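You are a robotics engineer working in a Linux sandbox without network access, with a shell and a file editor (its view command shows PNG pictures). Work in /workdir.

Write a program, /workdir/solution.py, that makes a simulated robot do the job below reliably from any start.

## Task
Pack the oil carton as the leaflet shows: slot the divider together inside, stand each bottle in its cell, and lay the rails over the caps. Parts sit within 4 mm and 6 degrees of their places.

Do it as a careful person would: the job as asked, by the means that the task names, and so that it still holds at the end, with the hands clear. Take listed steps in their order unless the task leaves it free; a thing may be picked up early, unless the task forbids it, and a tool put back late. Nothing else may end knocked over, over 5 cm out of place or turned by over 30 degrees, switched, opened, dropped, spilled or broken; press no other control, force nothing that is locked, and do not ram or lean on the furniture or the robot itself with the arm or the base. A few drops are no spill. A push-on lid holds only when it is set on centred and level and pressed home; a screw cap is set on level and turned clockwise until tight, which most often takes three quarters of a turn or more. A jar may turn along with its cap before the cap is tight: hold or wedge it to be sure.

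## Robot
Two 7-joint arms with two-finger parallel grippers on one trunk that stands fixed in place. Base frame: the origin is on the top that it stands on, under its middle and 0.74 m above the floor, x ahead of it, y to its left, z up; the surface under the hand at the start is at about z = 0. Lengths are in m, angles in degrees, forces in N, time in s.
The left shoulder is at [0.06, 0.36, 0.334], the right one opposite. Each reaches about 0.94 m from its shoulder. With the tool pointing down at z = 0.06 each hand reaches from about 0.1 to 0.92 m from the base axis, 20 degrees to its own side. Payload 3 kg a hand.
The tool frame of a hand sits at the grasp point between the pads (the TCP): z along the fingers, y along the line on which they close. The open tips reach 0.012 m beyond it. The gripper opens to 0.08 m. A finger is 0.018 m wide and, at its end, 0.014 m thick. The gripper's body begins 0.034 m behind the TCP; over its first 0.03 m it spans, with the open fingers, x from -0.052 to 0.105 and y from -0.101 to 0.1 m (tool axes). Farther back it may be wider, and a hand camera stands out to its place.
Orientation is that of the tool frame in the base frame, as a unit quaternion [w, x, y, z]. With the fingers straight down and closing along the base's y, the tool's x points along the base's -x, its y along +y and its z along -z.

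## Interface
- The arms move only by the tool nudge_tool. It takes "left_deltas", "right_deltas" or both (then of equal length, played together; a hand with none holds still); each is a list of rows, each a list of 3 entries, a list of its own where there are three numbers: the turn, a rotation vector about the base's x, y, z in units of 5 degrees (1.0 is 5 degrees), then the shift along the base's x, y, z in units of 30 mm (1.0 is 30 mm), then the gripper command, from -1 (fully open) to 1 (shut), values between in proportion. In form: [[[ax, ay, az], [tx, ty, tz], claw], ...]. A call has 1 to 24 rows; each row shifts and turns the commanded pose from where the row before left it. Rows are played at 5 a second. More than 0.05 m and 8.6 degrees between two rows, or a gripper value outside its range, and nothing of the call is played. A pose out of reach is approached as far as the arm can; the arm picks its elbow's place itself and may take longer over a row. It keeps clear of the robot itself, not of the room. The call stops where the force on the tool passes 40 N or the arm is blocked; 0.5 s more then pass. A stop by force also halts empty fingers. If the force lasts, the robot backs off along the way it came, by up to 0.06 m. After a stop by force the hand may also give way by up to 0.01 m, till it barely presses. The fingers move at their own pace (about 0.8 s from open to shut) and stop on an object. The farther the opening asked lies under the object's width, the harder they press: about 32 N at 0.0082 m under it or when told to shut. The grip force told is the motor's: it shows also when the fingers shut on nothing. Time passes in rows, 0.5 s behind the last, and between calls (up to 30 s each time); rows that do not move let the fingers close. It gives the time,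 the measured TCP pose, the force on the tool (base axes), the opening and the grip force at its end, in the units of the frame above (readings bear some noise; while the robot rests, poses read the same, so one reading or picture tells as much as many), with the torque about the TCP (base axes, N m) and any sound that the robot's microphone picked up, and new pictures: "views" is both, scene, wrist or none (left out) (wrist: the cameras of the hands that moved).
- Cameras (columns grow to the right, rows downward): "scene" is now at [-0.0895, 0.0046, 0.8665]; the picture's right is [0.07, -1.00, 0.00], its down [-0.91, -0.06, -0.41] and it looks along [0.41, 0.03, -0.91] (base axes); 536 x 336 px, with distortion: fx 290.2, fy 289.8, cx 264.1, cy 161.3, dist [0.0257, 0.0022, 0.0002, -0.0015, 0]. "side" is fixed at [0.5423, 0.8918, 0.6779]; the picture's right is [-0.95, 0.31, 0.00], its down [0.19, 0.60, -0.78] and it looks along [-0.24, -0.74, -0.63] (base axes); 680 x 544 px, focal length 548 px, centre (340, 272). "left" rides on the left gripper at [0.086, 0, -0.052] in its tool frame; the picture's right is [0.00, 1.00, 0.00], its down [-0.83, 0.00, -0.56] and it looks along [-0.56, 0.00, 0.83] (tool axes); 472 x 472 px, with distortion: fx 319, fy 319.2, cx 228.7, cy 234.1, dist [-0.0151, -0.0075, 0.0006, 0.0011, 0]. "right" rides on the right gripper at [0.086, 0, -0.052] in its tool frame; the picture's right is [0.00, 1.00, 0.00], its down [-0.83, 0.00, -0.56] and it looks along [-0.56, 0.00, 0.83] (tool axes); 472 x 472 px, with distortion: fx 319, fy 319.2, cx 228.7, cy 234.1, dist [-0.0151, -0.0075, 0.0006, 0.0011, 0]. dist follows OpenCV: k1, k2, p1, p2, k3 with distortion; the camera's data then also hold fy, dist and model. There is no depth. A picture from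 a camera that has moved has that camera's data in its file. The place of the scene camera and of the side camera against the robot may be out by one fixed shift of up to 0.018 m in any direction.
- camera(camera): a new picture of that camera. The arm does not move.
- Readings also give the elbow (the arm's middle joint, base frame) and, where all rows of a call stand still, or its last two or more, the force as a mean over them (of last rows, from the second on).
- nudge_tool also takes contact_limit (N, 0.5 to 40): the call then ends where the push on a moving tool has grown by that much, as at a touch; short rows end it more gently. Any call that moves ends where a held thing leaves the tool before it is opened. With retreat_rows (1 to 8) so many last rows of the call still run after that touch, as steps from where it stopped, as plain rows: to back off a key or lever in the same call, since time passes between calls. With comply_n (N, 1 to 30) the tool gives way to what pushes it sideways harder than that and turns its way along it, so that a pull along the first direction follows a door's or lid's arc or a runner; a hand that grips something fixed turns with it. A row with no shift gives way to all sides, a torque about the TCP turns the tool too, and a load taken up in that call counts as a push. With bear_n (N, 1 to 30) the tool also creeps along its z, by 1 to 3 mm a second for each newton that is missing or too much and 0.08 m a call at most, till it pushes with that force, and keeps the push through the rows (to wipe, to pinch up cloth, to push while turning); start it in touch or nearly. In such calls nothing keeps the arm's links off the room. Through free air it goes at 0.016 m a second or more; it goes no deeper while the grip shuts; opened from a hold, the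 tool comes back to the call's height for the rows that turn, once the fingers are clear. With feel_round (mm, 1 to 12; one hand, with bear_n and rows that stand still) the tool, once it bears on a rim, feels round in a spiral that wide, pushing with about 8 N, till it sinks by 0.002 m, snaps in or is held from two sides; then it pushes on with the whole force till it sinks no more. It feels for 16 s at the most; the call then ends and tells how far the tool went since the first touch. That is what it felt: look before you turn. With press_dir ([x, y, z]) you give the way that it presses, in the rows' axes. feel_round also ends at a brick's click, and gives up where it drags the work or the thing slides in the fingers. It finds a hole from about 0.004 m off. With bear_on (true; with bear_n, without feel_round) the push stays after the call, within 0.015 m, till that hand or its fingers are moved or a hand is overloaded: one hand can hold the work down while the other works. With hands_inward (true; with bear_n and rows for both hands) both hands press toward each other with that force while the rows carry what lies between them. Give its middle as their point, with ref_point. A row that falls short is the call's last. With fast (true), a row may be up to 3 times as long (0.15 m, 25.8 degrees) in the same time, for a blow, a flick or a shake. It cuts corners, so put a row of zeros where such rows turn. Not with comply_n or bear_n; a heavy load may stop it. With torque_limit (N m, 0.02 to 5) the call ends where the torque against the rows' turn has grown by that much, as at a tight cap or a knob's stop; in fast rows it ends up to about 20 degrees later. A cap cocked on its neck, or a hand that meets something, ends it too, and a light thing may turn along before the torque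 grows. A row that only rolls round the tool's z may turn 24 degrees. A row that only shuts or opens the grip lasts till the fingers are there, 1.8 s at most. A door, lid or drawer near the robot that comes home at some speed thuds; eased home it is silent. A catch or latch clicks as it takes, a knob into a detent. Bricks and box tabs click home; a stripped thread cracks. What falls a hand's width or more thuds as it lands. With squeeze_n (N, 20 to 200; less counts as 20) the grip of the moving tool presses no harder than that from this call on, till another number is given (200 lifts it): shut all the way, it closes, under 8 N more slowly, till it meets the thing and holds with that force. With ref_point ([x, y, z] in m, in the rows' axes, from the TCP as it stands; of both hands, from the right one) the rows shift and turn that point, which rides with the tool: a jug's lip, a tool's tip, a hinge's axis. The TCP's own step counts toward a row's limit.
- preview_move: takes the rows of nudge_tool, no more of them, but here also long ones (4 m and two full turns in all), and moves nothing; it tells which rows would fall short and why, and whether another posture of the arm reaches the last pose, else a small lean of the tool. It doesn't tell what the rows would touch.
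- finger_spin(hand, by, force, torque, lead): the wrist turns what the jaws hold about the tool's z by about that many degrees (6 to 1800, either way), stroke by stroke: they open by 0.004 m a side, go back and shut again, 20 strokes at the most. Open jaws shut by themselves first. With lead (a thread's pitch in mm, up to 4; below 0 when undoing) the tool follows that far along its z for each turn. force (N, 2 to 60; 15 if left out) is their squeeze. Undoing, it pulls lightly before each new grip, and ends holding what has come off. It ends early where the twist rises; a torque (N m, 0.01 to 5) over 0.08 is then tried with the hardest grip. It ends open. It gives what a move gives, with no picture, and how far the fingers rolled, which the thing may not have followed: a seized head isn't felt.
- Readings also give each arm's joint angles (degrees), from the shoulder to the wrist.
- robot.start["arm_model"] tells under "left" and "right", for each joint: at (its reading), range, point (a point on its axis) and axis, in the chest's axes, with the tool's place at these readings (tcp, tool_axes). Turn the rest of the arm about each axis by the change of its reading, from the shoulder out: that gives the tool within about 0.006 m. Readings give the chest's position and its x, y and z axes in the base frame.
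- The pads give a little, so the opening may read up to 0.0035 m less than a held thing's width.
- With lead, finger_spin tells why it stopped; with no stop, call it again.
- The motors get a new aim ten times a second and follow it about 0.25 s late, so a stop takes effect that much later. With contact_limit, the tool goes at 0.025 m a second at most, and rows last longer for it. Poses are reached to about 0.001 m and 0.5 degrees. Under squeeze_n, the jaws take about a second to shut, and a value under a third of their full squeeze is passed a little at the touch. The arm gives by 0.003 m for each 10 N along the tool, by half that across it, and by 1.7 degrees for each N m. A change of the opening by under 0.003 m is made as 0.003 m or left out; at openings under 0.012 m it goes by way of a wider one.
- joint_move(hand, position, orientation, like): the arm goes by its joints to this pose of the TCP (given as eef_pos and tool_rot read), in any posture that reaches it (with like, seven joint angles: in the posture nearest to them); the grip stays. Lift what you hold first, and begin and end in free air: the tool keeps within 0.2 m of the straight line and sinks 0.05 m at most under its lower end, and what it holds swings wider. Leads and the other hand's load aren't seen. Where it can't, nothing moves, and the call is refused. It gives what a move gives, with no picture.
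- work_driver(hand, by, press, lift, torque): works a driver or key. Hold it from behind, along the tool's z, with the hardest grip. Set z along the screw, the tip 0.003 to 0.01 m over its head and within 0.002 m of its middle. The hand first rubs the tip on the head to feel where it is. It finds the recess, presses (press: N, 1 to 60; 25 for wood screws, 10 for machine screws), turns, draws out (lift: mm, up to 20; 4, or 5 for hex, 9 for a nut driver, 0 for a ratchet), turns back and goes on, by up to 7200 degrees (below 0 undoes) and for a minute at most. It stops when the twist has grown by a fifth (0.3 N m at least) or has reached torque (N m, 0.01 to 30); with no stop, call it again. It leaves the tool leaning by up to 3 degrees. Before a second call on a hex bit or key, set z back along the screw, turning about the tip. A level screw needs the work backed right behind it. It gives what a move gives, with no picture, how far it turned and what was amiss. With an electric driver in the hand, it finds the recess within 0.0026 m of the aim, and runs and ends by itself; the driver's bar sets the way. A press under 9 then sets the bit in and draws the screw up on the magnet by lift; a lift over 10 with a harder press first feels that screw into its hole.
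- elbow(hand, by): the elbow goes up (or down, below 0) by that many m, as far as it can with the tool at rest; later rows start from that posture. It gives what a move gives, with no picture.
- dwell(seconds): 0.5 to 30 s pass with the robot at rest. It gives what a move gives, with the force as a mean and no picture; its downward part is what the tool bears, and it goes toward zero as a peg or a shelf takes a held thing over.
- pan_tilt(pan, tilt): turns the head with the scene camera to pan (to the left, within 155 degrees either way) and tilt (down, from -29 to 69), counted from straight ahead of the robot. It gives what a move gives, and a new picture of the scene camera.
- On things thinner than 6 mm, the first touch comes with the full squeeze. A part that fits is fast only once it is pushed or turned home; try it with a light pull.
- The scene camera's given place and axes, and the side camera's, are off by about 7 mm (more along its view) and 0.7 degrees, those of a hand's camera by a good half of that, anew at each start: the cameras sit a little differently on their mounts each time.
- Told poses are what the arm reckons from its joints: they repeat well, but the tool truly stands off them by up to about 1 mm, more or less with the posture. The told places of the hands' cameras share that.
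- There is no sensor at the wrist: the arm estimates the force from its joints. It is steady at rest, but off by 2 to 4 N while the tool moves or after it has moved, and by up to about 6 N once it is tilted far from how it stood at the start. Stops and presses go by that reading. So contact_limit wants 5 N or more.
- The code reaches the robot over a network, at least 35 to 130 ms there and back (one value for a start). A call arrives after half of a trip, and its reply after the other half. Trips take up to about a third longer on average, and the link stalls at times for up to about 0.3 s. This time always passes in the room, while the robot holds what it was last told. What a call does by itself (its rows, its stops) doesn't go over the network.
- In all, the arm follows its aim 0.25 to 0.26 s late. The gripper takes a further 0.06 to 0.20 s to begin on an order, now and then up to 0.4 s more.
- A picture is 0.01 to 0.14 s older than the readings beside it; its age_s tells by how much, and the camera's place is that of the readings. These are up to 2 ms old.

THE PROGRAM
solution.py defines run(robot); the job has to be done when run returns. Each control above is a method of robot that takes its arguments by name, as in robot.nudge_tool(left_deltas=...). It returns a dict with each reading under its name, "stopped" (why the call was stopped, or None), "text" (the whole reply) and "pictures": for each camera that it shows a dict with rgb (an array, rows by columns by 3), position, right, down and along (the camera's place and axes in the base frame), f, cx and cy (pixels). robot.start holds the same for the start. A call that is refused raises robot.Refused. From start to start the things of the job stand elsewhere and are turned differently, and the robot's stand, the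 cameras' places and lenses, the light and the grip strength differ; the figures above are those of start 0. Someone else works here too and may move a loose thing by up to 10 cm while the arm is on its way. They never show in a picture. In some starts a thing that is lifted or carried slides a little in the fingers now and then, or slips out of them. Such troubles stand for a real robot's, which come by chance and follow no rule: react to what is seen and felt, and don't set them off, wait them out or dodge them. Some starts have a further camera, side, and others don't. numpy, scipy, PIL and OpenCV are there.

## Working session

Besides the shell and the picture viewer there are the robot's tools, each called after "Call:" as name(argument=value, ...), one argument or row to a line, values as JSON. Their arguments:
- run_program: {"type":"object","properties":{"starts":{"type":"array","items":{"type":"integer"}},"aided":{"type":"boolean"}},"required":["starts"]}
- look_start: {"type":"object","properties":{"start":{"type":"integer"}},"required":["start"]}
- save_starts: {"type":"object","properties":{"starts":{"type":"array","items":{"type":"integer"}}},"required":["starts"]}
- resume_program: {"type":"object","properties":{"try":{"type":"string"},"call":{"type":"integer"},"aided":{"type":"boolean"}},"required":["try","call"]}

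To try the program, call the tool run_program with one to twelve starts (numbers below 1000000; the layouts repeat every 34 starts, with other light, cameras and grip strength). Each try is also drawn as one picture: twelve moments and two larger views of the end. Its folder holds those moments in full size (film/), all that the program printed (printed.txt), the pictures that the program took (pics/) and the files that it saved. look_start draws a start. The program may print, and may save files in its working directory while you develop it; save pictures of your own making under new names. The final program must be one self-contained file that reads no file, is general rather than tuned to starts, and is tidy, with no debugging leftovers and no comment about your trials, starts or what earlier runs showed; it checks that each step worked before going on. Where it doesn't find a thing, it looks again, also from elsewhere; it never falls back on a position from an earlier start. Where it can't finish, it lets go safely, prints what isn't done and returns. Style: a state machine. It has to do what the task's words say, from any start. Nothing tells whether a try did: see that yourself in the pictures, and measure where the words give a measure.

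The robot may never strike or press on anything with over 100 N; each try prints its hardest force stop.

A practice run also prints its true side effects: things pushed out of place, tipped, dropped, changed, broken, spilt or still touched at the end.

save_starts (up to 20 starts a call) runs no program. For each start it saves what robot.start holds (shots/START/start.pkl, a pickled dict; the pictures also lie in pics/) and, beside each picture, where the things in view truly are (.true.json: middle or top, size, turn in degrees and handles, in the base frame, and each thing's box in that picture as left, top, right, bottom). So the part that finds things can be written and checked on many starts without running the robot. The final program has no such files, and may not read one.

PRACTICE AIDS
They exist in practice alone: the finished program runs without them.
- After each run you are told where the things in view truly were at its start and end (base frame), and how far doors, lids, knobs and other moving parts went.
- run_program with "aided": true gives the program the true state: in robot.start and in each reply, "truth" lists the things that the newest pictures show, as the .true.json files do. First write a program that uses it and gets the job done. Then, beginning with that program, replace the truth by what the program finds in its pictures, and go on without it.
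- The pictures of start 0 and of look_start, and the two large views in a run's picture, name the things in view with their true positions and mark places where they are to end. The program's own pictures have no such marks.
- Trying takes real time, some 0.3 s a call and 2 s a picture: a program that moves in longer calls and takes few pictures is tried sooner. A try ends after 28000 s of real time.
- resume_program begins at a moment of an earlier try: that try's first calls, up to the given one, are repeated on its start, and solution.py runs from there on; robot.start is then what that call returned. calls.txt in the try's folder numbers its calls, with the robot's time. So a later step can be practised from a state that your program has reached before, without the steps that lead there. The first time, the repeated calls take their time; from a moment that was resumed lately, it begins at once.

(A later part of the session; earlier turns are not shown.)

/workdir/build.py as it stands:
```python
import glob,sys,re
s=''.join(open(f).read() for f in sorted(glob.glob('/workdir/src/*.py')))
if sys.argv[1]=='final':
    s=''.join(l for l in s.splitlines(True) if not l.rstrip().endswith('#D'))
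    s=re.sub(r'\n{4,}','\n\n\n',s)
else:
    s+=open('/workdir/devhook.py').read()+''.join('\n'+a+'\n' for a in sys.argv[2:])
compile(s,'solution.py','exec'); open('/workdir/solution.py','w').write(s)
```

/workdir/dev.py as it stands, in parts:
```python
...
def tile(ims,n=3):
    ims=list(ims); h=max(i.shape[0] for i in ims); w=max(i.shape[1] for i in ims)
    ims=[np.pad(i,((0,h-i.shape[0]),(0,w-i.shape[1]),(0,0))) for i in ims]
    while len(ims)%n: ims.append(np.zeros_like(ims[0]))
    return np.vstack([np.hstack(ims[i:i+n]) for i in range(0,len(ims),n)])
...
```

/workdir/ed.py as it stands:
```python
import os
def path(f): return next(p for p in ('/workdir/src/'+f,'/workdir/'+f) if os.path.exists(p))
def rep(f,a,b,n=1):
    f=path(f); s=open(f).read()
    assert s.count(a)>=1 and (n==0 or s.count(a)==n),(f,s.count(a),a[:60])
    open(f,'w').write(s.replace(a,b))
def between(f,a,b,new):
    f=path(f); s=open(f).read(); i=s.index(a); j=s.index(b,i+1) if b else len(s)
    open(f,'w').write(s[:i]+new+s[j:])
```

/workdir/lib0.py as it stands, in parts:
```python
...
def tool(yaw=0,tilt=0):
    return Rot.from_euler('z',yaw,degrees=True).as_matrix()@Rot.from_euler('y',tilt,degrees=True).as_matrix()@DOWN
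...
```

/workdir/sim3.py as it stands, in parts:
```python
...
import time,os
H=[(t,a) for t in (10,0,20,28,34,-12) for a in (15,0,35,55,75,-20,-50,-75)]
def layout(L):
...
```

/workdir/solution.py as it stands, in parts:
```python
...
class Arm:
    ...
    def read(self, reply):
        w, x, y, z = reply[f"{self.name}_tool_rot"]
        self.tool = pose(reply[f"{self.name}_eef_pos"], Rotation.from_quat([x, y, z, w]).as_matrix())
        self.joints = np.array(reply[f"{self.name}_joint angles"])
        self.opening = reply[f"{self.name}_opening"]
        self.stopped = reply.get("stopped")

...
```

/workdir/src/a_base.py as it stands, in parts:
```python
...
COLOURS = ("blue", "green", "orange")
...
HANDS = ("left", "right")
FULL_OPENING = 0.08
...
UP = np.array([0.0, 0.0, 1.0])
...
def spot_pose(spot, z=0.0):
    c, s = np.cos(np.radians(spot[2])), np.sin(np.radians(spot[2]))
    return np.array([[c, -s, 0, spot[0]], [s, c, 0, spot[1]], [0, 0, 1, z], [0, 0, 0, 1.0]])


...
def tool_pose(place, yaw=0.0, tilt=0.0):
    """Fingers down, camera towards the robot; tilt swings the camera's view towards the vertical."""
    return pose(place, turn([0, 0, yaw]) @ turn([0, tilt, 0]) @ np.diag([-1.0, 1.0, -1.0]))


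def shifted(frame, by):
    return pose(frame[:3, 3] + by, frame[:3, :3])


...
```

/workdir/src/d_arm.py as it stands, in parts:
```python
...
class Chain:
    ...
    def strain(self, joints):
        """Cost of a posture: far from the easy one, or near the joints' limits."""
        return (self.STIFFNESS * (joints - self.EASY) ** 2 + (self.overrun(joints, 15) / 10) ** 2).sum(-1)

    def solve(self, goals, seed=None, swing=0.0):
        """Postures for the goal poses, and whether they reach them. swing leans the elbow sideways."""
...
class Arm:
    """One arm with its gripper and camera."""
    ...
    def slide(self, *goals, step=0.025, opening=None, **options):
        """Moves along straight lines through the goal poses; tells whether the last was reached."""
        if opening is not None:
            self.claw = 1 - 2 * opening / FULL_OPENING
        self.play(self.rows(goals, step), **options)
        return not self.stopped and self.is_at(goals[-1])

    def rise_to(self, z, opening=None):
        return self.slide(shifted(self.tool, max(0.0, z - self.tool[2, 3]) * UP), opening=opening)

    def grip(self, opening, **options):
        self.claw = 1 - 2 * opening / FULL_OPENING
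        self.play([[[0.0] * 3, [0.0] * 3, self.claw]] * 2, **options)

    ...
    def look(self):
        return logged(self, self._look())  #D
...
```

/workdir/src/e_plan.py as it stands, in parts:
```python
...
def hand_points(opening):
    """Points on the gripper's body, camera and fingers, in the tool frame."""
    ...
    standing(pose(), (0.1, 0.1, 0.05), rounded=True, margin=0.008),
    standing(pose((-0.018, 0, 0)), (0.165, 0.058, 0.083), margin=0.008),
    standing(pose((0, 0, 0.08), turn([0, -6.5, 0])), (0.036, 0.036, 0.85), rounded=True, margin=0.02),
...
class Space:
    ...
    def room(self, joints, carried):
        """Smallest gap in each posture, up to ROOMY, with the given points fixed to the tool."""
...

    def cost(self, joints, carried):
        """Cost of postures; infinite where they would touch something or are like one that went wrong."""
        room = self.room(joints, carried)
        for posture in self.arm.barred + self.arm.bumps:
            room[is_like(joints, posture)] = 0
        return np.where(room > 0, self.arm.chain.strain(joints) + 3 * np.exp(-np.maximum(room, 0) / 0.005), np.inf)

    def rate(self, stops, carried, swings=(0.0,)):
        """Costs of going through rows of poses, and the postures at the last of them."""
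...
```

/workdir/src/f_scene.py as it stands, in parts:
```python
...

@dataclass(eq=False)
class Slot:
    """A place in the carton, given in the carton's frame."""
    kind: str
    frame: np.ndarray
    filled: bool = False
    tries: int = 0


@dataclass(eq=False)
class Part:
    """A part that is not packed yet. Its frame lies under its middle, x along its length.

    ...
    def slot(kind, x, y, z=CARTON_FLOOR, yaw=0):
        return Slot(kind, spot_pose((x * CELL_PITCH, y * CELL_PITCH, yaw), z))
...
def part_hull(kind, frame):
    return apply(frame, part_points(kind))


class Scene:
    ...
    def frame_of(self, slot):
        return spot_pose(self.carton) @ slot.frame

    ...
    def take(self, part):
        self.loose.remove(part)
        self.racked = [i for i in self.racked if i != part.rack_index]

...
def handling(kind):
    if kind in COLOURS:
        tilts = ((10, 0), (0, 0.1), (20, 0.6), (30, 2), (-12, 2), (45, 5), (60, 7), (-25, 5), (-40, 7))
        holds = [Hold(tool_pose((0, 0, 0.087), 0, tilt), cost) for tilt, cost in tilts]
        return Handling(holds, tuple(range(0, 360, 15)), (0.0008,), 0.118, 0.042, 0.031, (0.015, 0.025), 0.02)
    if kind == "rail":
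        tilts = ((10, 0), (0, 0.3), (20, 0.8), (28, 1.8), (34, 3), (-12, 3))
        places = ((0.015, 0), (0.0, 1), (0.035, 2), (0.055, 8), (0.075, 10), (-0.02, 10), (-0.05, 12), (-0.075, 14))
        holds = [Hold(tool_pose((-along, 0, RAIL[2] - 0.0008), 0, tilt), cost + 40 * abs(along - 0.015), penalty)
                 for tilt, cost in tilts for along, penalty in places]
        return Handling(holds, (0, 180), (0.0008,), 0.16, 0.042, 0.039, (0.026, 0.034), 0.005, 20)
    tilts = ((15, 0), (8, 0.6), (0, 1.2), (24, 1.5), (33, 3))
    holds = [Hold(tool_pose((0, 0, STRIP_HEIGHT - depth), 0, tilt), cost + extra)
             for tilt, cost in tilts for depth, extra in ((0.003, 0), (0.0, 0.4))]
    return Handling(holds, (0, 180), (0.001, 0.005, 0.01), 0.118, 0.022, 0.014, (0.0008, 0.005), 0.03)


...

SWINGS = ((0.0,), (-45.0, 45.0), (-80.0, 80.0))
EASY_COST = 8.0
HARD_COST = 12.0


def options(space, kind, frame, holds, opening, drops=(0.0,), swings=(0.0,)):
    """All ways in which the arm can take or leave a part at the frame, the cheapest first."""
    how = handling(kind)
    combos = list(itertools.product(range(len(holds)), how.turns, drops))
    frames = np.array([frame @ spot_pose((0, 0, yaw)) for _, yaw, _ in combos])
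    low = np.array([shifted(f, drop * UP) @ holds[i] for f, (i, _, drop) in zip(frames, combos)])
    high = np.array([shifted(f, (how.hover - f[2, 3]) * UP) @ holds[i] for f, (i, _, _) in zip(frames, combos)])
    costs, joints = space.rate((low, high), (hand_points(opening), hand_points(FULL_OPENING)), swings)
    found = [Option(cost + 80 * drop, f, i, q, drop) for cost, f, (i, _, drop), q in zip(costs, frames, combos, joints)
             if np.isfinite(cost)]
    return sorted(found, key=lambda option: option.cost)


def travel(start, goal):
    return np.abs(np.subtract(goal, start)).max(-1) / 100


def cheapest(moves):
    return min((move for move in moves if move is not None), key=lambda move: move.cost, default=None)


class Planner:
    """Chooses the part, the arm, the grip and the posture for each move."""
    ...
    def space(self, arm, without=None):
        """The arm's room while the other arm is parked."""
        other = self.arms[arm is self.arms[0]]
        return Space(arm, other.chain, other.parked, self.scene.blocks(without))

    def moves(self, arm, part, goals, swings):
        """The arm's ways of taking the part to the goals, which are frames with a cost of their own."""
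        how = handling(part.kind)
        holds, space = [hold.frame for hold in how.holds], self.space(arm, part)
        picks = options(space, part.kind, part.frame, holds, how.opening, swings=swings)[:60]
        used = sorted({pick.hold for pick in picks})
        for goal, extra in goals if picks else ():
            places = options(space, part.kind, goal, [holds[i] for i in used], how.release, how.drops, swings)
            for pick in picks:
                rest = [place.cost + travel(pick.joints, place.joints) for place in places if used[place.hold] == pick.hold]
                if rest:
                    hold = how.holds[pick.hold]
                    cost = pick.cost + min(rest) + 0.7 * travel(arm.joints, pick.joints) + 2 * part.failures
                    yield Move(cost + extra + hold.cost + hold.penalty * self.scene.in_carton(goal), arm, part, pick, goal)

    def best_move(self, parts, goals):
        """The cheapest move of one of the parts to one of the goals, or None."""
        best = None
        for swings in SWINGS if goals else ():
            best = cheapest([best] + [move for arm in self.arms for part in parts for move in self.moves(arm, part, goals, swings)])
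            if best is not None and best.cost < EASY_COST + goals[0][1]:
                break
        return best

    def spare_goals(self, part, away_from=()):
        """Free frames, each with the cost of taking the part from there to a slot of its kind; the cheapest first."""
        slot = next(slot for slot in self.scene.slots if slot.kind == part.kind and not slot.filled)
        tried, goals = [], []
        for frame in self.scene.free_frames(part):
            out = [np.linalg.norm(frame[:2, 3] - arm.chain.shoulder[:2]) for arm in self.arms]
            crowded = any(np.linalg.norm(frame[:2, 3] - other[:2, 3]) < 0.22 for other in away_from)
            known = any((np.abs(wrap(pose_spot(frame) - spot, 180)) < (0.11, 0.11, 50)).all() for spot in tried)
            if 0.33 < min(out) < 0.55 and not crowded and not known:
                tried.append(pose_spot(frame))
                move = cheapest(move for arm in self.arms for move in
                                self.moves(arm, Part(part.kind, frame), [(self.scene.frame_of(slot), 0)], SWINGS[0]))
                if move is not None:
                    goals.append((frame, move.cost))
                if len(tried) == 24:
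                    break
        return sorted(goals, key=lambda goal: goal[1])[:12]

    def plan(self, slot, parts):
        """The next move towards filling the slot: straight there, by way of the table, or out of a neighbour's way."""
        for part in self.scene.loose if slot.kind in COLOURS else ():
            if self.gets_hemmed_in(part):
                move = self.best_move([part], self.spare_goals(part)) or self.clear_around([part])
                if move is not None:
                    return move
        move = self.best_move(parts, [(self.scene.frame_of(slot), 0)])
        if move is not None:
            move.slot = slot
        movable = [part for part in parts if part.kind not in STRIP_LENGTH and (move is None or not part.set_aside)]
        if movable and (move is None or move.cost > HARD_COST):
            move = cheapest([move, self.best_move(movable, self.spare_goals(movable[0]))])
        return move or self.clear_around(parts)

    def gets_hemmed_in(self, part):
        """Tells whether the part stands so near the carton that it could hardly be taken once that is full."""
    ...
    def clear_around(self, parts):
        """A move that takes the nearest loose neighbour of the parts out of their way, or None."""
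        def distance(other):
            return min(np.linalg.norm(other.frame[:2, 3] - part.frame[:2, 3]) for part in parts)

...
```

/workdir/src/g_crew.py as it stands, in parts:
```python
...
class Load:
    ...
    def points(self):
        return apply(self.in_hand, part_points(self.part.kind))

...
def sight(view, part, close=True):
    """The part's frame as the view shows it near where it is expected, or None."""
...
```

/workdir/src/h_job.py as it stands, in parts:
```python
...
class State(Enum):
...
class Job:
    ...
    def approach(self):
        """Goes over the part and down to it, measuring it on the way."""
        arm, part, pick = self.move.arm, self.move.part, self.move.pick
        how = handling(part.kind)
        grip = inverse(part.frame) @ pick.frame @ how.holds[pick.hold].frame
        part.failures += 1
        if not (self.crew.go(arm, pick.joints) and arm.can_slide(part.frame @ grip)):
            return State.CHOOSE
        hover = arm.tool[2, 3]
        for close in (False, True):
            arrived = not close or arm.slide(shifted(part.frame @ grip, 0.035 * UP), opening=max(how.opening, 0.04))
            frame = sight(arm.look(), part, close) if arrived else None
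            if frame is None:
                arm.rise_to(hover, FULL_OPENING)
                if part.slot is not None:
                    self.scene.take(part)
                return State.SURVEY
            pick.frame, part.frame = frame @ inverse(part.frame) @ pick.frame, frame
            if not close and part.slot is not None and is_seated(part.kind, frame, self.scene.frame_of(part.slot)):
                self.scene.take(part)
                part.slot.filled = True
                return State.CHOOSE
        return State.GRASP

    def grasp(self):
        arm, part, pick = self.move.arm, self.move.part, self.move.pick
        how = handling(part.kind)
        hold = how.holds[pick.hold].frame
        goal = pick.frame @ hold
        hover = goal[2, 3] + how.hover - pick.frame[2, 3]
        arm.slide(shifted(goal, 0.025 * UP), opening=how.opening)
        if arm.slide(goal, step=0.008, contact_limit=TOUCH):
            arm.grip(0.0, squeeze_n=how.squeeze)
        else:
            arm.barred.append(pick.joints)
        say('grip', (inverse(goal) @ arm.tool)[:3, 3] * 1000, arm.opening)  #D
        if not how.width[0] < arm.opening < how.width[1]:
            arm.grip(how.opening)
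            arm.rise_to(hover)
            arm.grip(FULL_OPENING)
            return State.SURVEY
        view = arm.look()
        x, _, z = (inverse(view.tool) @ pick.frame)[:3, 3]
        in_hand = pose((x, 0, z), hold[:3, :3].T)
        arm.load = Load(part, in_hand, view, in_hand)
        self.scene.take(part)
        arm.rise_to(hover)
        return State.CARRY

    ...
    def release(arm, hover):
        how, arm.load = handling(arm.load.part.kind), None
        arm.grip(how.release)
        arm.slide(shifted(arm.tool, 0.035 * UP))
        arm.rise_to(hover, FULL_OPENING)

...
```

```bash
cd /workdir && cat > t13.py <<'EOF'
from why import *
L=28; K=layout(L)
class R: start=st(L)
arms=[Arm(R,h) for h in HANDS]; sc=Scene(); sc.leaflet=K['leaflet']; sc.carton=K['carton']; sc.rack=K['rack']; sc.wall=K['wall']
g=min((Part(k,f) for k,f in K['loose']),key=lambda p:np.linalg.norm(p.frame[:2,3]-(0.19,0.31))); sc.loose=[g]
a=arms[0]; sp=Planner(arms,sc).space(a,g); print(a.chain.low,a.chain.high)
rng=np.random.default_rng(0)
for tilt in (0,10,20,34,45,-12,-25):
  for along in (15,55,75,-50,-75):
    for yaw in (0,180):
        f=g.frame@spot_pose((0,0,yaw)); T=f@tool_pose((-along/1000,0,0.0165),0,tilt)
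        seeds=rng.uniform(a.chain.low+15,a.chain.high-15,(60,7))
        q,ok=a.chain.solve(np.tile(T,(60,1,1)),seeds)
        q=q[ok]
        if not len(q): continue
        r=sp.room(q,hand_points(0.042))
        q2,ok2=a.chain.solve(np.tile(shifted(T,0.16*UP),(len(q),1,1)),q)
        r2=np.where(ok2,sp.room(q2,hand_points(0.08)),-1)
        i=np.argmax(r-1e-4*a.chain.strain(q)); j=np.argmax(np.minimum(r,r2))
        print(tilt,along,yaw,len(q),'%.0f'%(r[i]*1000),q[i].round(),'%.1f'%a.chain.strain(q[i]),'| both %.0f'%(1000*min(r[j],r2[j])),q[j].round() if r2[j]>-1 else '')
EOF
OMP_NUM_THREADS=1 python t13.py
```

```text
[-164.  -99. -164.    6. -164.  -33. -209.] [164.  99. 164. 174. 164. 179. 119.]
0 15 0 15 -40 [   0.   17.   10.  169. -152.    6. -136.] 4.6 | both -1000 
0 15 180 10 -35 [ -11.   17.    9.  168. -152.    6.   33.] 4.5 | both -1000 
0 55 0 21 -42 [  18.   17.    9.  168. -152.    5. -120.] 4.4 | both -1000 
0 55 180 13 -18 [ -22.   17.    7.  167. -150.    4.   17.] 4.1 | both -1000 
0 75 0 13 -26 [  24.   17.    9.  167. -150.    5. -116.] 4.2 | both -1000 
0 75 180 20 -7 [ -29.   17.    7.  166. -146.    4.    6.] 3.8 | both -1000 
0 -50 0 13 -22 [ 27.  17.  -7. 167. 152.   4. -69.] 4.2 | both -1000 
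0 -50 180 11 -43 [  15.   17.    9.  168. -152.    6.   58.] 4.5 | both -1000 
0 -75 0 21 -7 [ 22.  17.  -7. 166. 146.   4. -69.] 3.8 | both -1000 
0 -75 180 13 -24 [  23.   17.    9.  167. -149.    5.   63.] 4.2 | both -1000 
10 15 0 12 -43 [ -1.  18.  27. 168. 150.   4. -63.] 4.4 | both -1000 
10 15 180 25 -37 [  38.   16.  -22.  170. -147.    7.   46.] 4.7 | both -1000 
10 55 0 17 -43 [ 18.  16.  24. 169. 152.   7. -49.] 4.7 | both -1000 
10 55 180 9 -29 [  16.   15.  -17.  169. -148.    9.   31.] 4.4 | both -1000 
10 75 0 20 -33 [ 28.  16.  22. 169. 152.   8. -41.] 4.7 | both -1000 
10 75 180 17 -17 [   6.   14.  -14.  168. -148.    9.   24.] 4.2 | both -1000 
10 -50 0 19 -14 [ -41.   22.   12.  165. -138.   -1. -189.] 3.7 | both -1000 
10 -50 180 9 -41 [  66.   18.  -28.  168. -140.    2.   62.] 4.4 | both -1000 
10 -75 0 15 -2 [ -38.   22.    5.  164. -134.   -4. -197.] 3.4 | both -1000 
10 -75 180 14 -18 [  75.   19.  -30.  167. -134.    0.   62.] 4.2 | both -1000 
20 15 0 18 -40 [ -46.   31.   21.  166. -141.   -2. -182.] 4.0 | both -1000 
20 15 180 26 -40 [ 100.   33.  -28.  167.  148.    2. -192.] 5.1 | both -1000 
20 55 0 16 -41 [ -43.   33.   30.  167. -150.    3. -162.] 4.6 | both -1000 
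20 55 180 14 -35 [  67.   23.  -45.  168. -148.    7.   54.] 5.2 | both -1000 
20 75 0 27 -40 [ -40.   35.   34.  167. -152.    5. -155.] 4.8 | both -1000 
20 75 180 18 -27 [  41.   15.  -36.  171. -139.   15.   28.] 4.9 | both -1000 
20 -50 0 5 -10 [ -35.   28.    1.  161. -134.  -13. -198.] 3.4 | both -1000 
20 -50 180 4 -35 [  97.   28.   -8.  166.  128.   -7. -156.] 4.0 | both -1000 
20 -75 0 5 1 [ -30.   29.   -5.  157. -136.  -17. -198.] 3.4 | both -1000 
20 -75 180 1 -13 [  83.   27.    8.  166.  116.  -14. -140.] 3.4 | both -1000 
34 15 0 6 -36 [ -39.   38.    7.  160. -134.  -17. -198.] 3.5 | both -1000 
34 15 180 8 -44 [  99.   39.  -10.  166.  122.  -11. -148.] 3.9 | both -1000 
34 55 0 12 -40 [ -47.   42.   17.  164. -133.   -7. -197.] 3.7 | both -1000 
34 55 180 11 -35 [ 107.   46.  -23.  166.  136.   -1. -168.] 4.7 | both -1000 
34 75 0 24 -43 [ -51.   45.   21.  166. -134.   -3. -195.] 3.9 | both -1000 
34 75 180 12 -35 [ 107.   49.  -27.  166.  141.    3. -176.] 4.9 | both -1000 
34 -50 0 12 -6 [ -36.   38.    1.  150. -146.  -26. -188.] 4.5 | both -1000 
34 -50 180 2 -26 [  85.   38.    5.  156.  132.  -25. -158.] 4.2 | both -1000 
34 -75 0 37 6 [  6.  13. -17. 171.  59.  35.  -9.] 2.2 | both -1000 
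34 -75 180 16 -4 [  89.   38.    1.  151.  142.  -27. -169.] 4.9 | both -1000 
45 15 0 2 -35 [ -40.   47.    8.  152. -145.  -26. -188.] 4.6 | both -1000 
45 15 180 4 -38 [  90.   47.   -3.  157.  130.  -25. -155.] 4.2 | both -1000 
45 55 0 4 -44 [ -41.   48.    9.  157. -135.  -20. -198.] 3.7 | both -1000 
45 55 180 4 -37 [ -57.  -65.  121.  166. -107.  -20.   54.] 7.4 | both -1000 
45 75 0 4 -38 [ -44.   50.   13.  159. -135.  -16. -198.] 3.6 | both -1000 
45 75 180 8 -44 [ -68.  -57.  123.  167. -114.   -9.   54.] 7.6 | both -1000 
45 -50 0 27 -2 [ -0.  17. -14. 169.  55.  45.  -9.] 1.5 | both -1000 
45 -50 180 32 -19 [ 30.  19.  30. 170. -68.  50.  14.] 2.3 | both -1000 
45 -75 0 24 6 [-20.  17.  -1. 167.  44.  43.  -4.] 1.0 | both -1000 
45 -75 180 34 -2 [ 40.  19.  27. 168. -60.  49.  12.] 1.8 | both -1000 
-12 15 0 17 -40 [  65.   19.  -32.  168. -146.    4. -118.] 4.7 | both -1000 
-12 15 180 12 -33 [ -41.   25.   19.  166. -145.    0.    4.] 4.0 | both -1000 
-12 55 0 6 -35 [ 96.  24. -16. 166. 143.  -1.   0.] 4.5 | both -1000 
-12 55 180 16 -10 [ -41.   23.    9.  165. -132.   -3.  -19.] 3.3 | both -1000 
-12 75 0 13 -17 [ 97.  23. -11. 165. 136.  -3.  12.] 4.1 | both -1000 
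-12 75 180 8 -1 [ -37.   22.    1.  165. -123.   -6.  -32.] 3.0 | both -1000 
-12 -50 0 18 -33 [  32.   16.  -26.  169. -149.    9. -141.] 4.7 | both -1000 
-12 -50 180 12 -40 [ -31.   26.   31.  168. -152.    6.   32.] 4.9 | both -1000 
-12 -75 0 20 -19 [  16.   15.  -20.  169. -148.   10. -153.] 4.4 | both -1000 
-12 -75 180 11 -33 [ -26.   27.   34.  168. -152.    8.   41.] 4.9 | both -1000 
-25 15 0 11 -43 [101.  33. -14. 166. 131.  -6.  19.] 4.2 | both -1000 
-25 15 180 4 -29 [ -35.   30.   -0.  166. -120.  -13.  -34.] 3.0 | both -1000 
-25 55 0 5 -27 [ 79.  30.  11. 166. 113. -18.  41.] 3.3 | both -1000 
-25 55 180 4 -6 [-70.  44.  57. 159. 125. -22. 102.] 4.4 | both -1000 
-25 75 0 8 -10 [ 73.  31.  17. 162. 117. -23.  38.] 3.3 | both -1000 
-25 75 180 6 3 [-69.  42.  51. 154. 137. -22.  85.] 4.6 | both -1000 
-25 -50 0 12 -35 [101.  39. -31. 166. 149.   3. -14.] 5.1 | both -1000 
-25 -50 180 13 -40 [ -49.   37.   25.  166. -142.   -0.   -1.] 4.1 | both -1000 
-25 -75 0 16 -30 [  60.   19.  -47.  172. -134.   15. -148.] 5.3 | both -1000 
-25 -75 180 11 -35 [ -47.   39.   30.  167. -147.    3.   10.] 4.4 | both -1000 
```

```bash
cd /workdir && cat > p.py <<'EOF'
from ed import *
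rep('e_plan.py','(0.165, 0.058, 0.083), margin=0.008)','(0.165, 0.058, 0.083), margin=0.004)')
rep('e_plan.py','''    def cost(self, joints, carried):''','''    def is_clear(self, points):
        return all(block.distance(points.reshape(-1, 3)).min() > 0 for block in self.blocks)

    def cost(self, joints, carried):''')
rep('f_scene.py','(28, 1.8), (34, 3), (-12, 3))','(28, 1.8), (34, 3), (-12, 3), (45, 7))')
between('f_scene.py','''@dataclass
class Option:''','''@dataclass
class Move:''','''@dataclass
class Option:
    """A way to stand over a part or a place: the part's frame, the hold, and the posture after the shift lift."""
    cost: float
    frame: np.ndarray
    hold: int
    joints: np.ndarray
    drop: float
    lift: np.ndarray


''')
between('f_scene.py','''SWINGS = ''','''def travel(''','''SWINGS = ((0.0,), (-45.0, 45.0), (-80.0, 80.0))
EFFORTS = [(swings, 0.0) for swings in SWINGS] + [((0.0, -45.0, 45.0), 0.17)]
EASY_COST = 8.0
HARD_COST = 12.0
STANDOFF = 0.035 * UP


def options(space, kind, frame, holds, opening, drops=(0.0,), swings=(0.0,), slant=0.0):
    """All ways in which the arm can take or leave a part at the frame, the cheapest first.

    With a slant, the hand hovers that far back along its fingers instead of straight over the part.
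    """
    how = handling(kind)
    combos = list(itertools.product(range(len(holds)), how.turns, drops))
    frames = [frame @ spot_pose((0, 0, yaw)) for _, yaw, _ in combos]
    low = np.array([shifted(f, drop * UP) @ holds[i] for f, (i, _, drop) in zip(frames, combos)])
    lifts = np.c_[-slant * low[:, :2, 2], [how.hover - frame[2, 3] - drop for _, _, drop in combos]]
    ways = np.linspace(STANDOFF, lifts, 3) if slant else [lifts]
    stops = [low] + [np.array([shifted(tool, by) for tool, by in zip(low, way)]) for way in ways]
    costs, joints = space.rate(stops, [hand_points(opening)] * len(ways) + [hand_points(FULL_OPENING)], swings)
    found = [Option(cost + 80 * drop, f, i, q, drop, lift)
             for cost, f, (i, _, drop), q, lift in zip(costs, frames, combos, joints, lifts)
             if np.isfinite(cost) and (not slant or space.is_clear(part_hull(kind, f) + np.linspace(STANDOFF, lift, 8)[:, None]))]
    return sorted(found, key=lambda option: option.cost)


''')
rep('f_scene.py','def moves(self, arm, part, goals, swings):','def moves(self, arm, part, goals, swings=(0.0,), slant=0.0):')
rep('f_scene.py','how.opening, swings=swings)[:60]','how.opening, swings=swings, slant=slant)[:60]')
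rep('f_scene.py','''        for swings in SWINGS if goals else ():
            best = cheapest([best] + [move for arm in self.arms for part in parts for move in self.moves(arm, part, goals, swings)])
''','''        for effort in EFFORTS if goals else ():
            best = cheapest([best] + [move for arm in self.arms for part in parts for move in self.moves(arm, part, goals, *effort)])
''')
rep('f_scene.py','[(self.scene.frame_of(slot), 0)], SWINGS[0]))','[(self.scene.frame_of(slot), 0)]))')
between('f_scene.py','''    def plan(self, slot, parts):''','''        move = self.best_move(parts, [(self.scene.frame_of(slot), 0)])''','''    def plan(self, slot, parts):
        """The next move towards filling the slot with one of the parts. What would get hemmed in is taken first."""
        urgent = [part for part in self.scene.loose if slot.kind in COLOURS and self.gets_hemmed_in(part)]
        for part in sorted(urgent, key=lambda part: part in parts):
            move = self.fetch(slot, [part]) if part in parts else self.best_move([part], self.spare_goals(part))
            move = move or self.clear_around([part])
            if move is not None:
                return move
        return self.fetch(slot, parts) or self.clear_around(parts)

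    def fetch(self, slot, parts):
        """The move that takes one of the parts straight to the slot or, if that is hard, to a handier place first."""
''')
rep('f_scene.py','''        return move or self.clear_around(parts)

    def gets''','''        return move

    def gets''')
rep('h_job.py','''        hover = arm.tool[2, 3]
        for close in (False, True):
            arrived = not close or arm.slide(shifted(part.frame @ grip, 0.035 * UP), opening=max(how.opening, 0.04))
            frame = sight(arm.look(), part, close) if arrived else None
            if frame is None:
                arm.rise_to(hover, FULL_OPENING)
''','''        hover = arm.tool
        for close in (False, True):
            arrived = not close or arm.slide(shifted(part.frame @ grip, STANDOFF), opening=max(how.opening, 0.04))
            frame = sight(arm.look(), part, close) if arrived else None
            if frame is None:
                arm.slide(hover, opening=FULL_OPENING)
''')
rep('h_job.py','''        hover = goal[2, 3] + how.hover - pick.frame[2, 3]
''','''        way_up = shifted(goal, STANDOFF), shifted(goal, pick.lift)
''')
rep('h_job.py','''            arm.rise_to(hover)
            arm.grip(FULL_OPENING)
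            return State.SURVEY
''','''            arm.slide(*way_up)
            arm.grip(FULL_OPENING)
            return State.SURVEY
''')
rep('h_job.py','''        self.scene.take(part)
        arm.rise_to(hover)
''','''        self.scene.take(part)
        arm.slide(*way_up)
''')
rep('h_job.py','arm.slide(shifted(arm.tool, 0.035 * UP))','arm.slide(shifted(arm.tool, STANDOFF))')
rep('sim3.py','(10,0,20,28,34,-12)','(10,0,20,28,34,-12,45)')
EOF
python p.py; export OMP_NUM_THREADS=1; python sim3.py 0 > /tmp/a.txt 2>&1 & python sim3.py 28 11 > /tmp/b.txt 2>&1; wait; cat /tmp/a.txt /tmp/b.txt
```

```text
0 36s oR12>(0.42 -0.22) rL11(28, 0)
28 34s gR11>(0.42 -0.57) gR11 oR10 rL21(45, -75)>(0.45 0.33)
11 79s lL13 sL10 bL12 gL12>(0.38 0.18) gL11 gL14 oL9 rR11(28, 0) rL10(28, 15) rL19(45, 15)
```

```bash
cd /workdir && python build.py dev && python -c "import ast;ast.parse(open('solution.py').read())"
```

```text
(no output)
```

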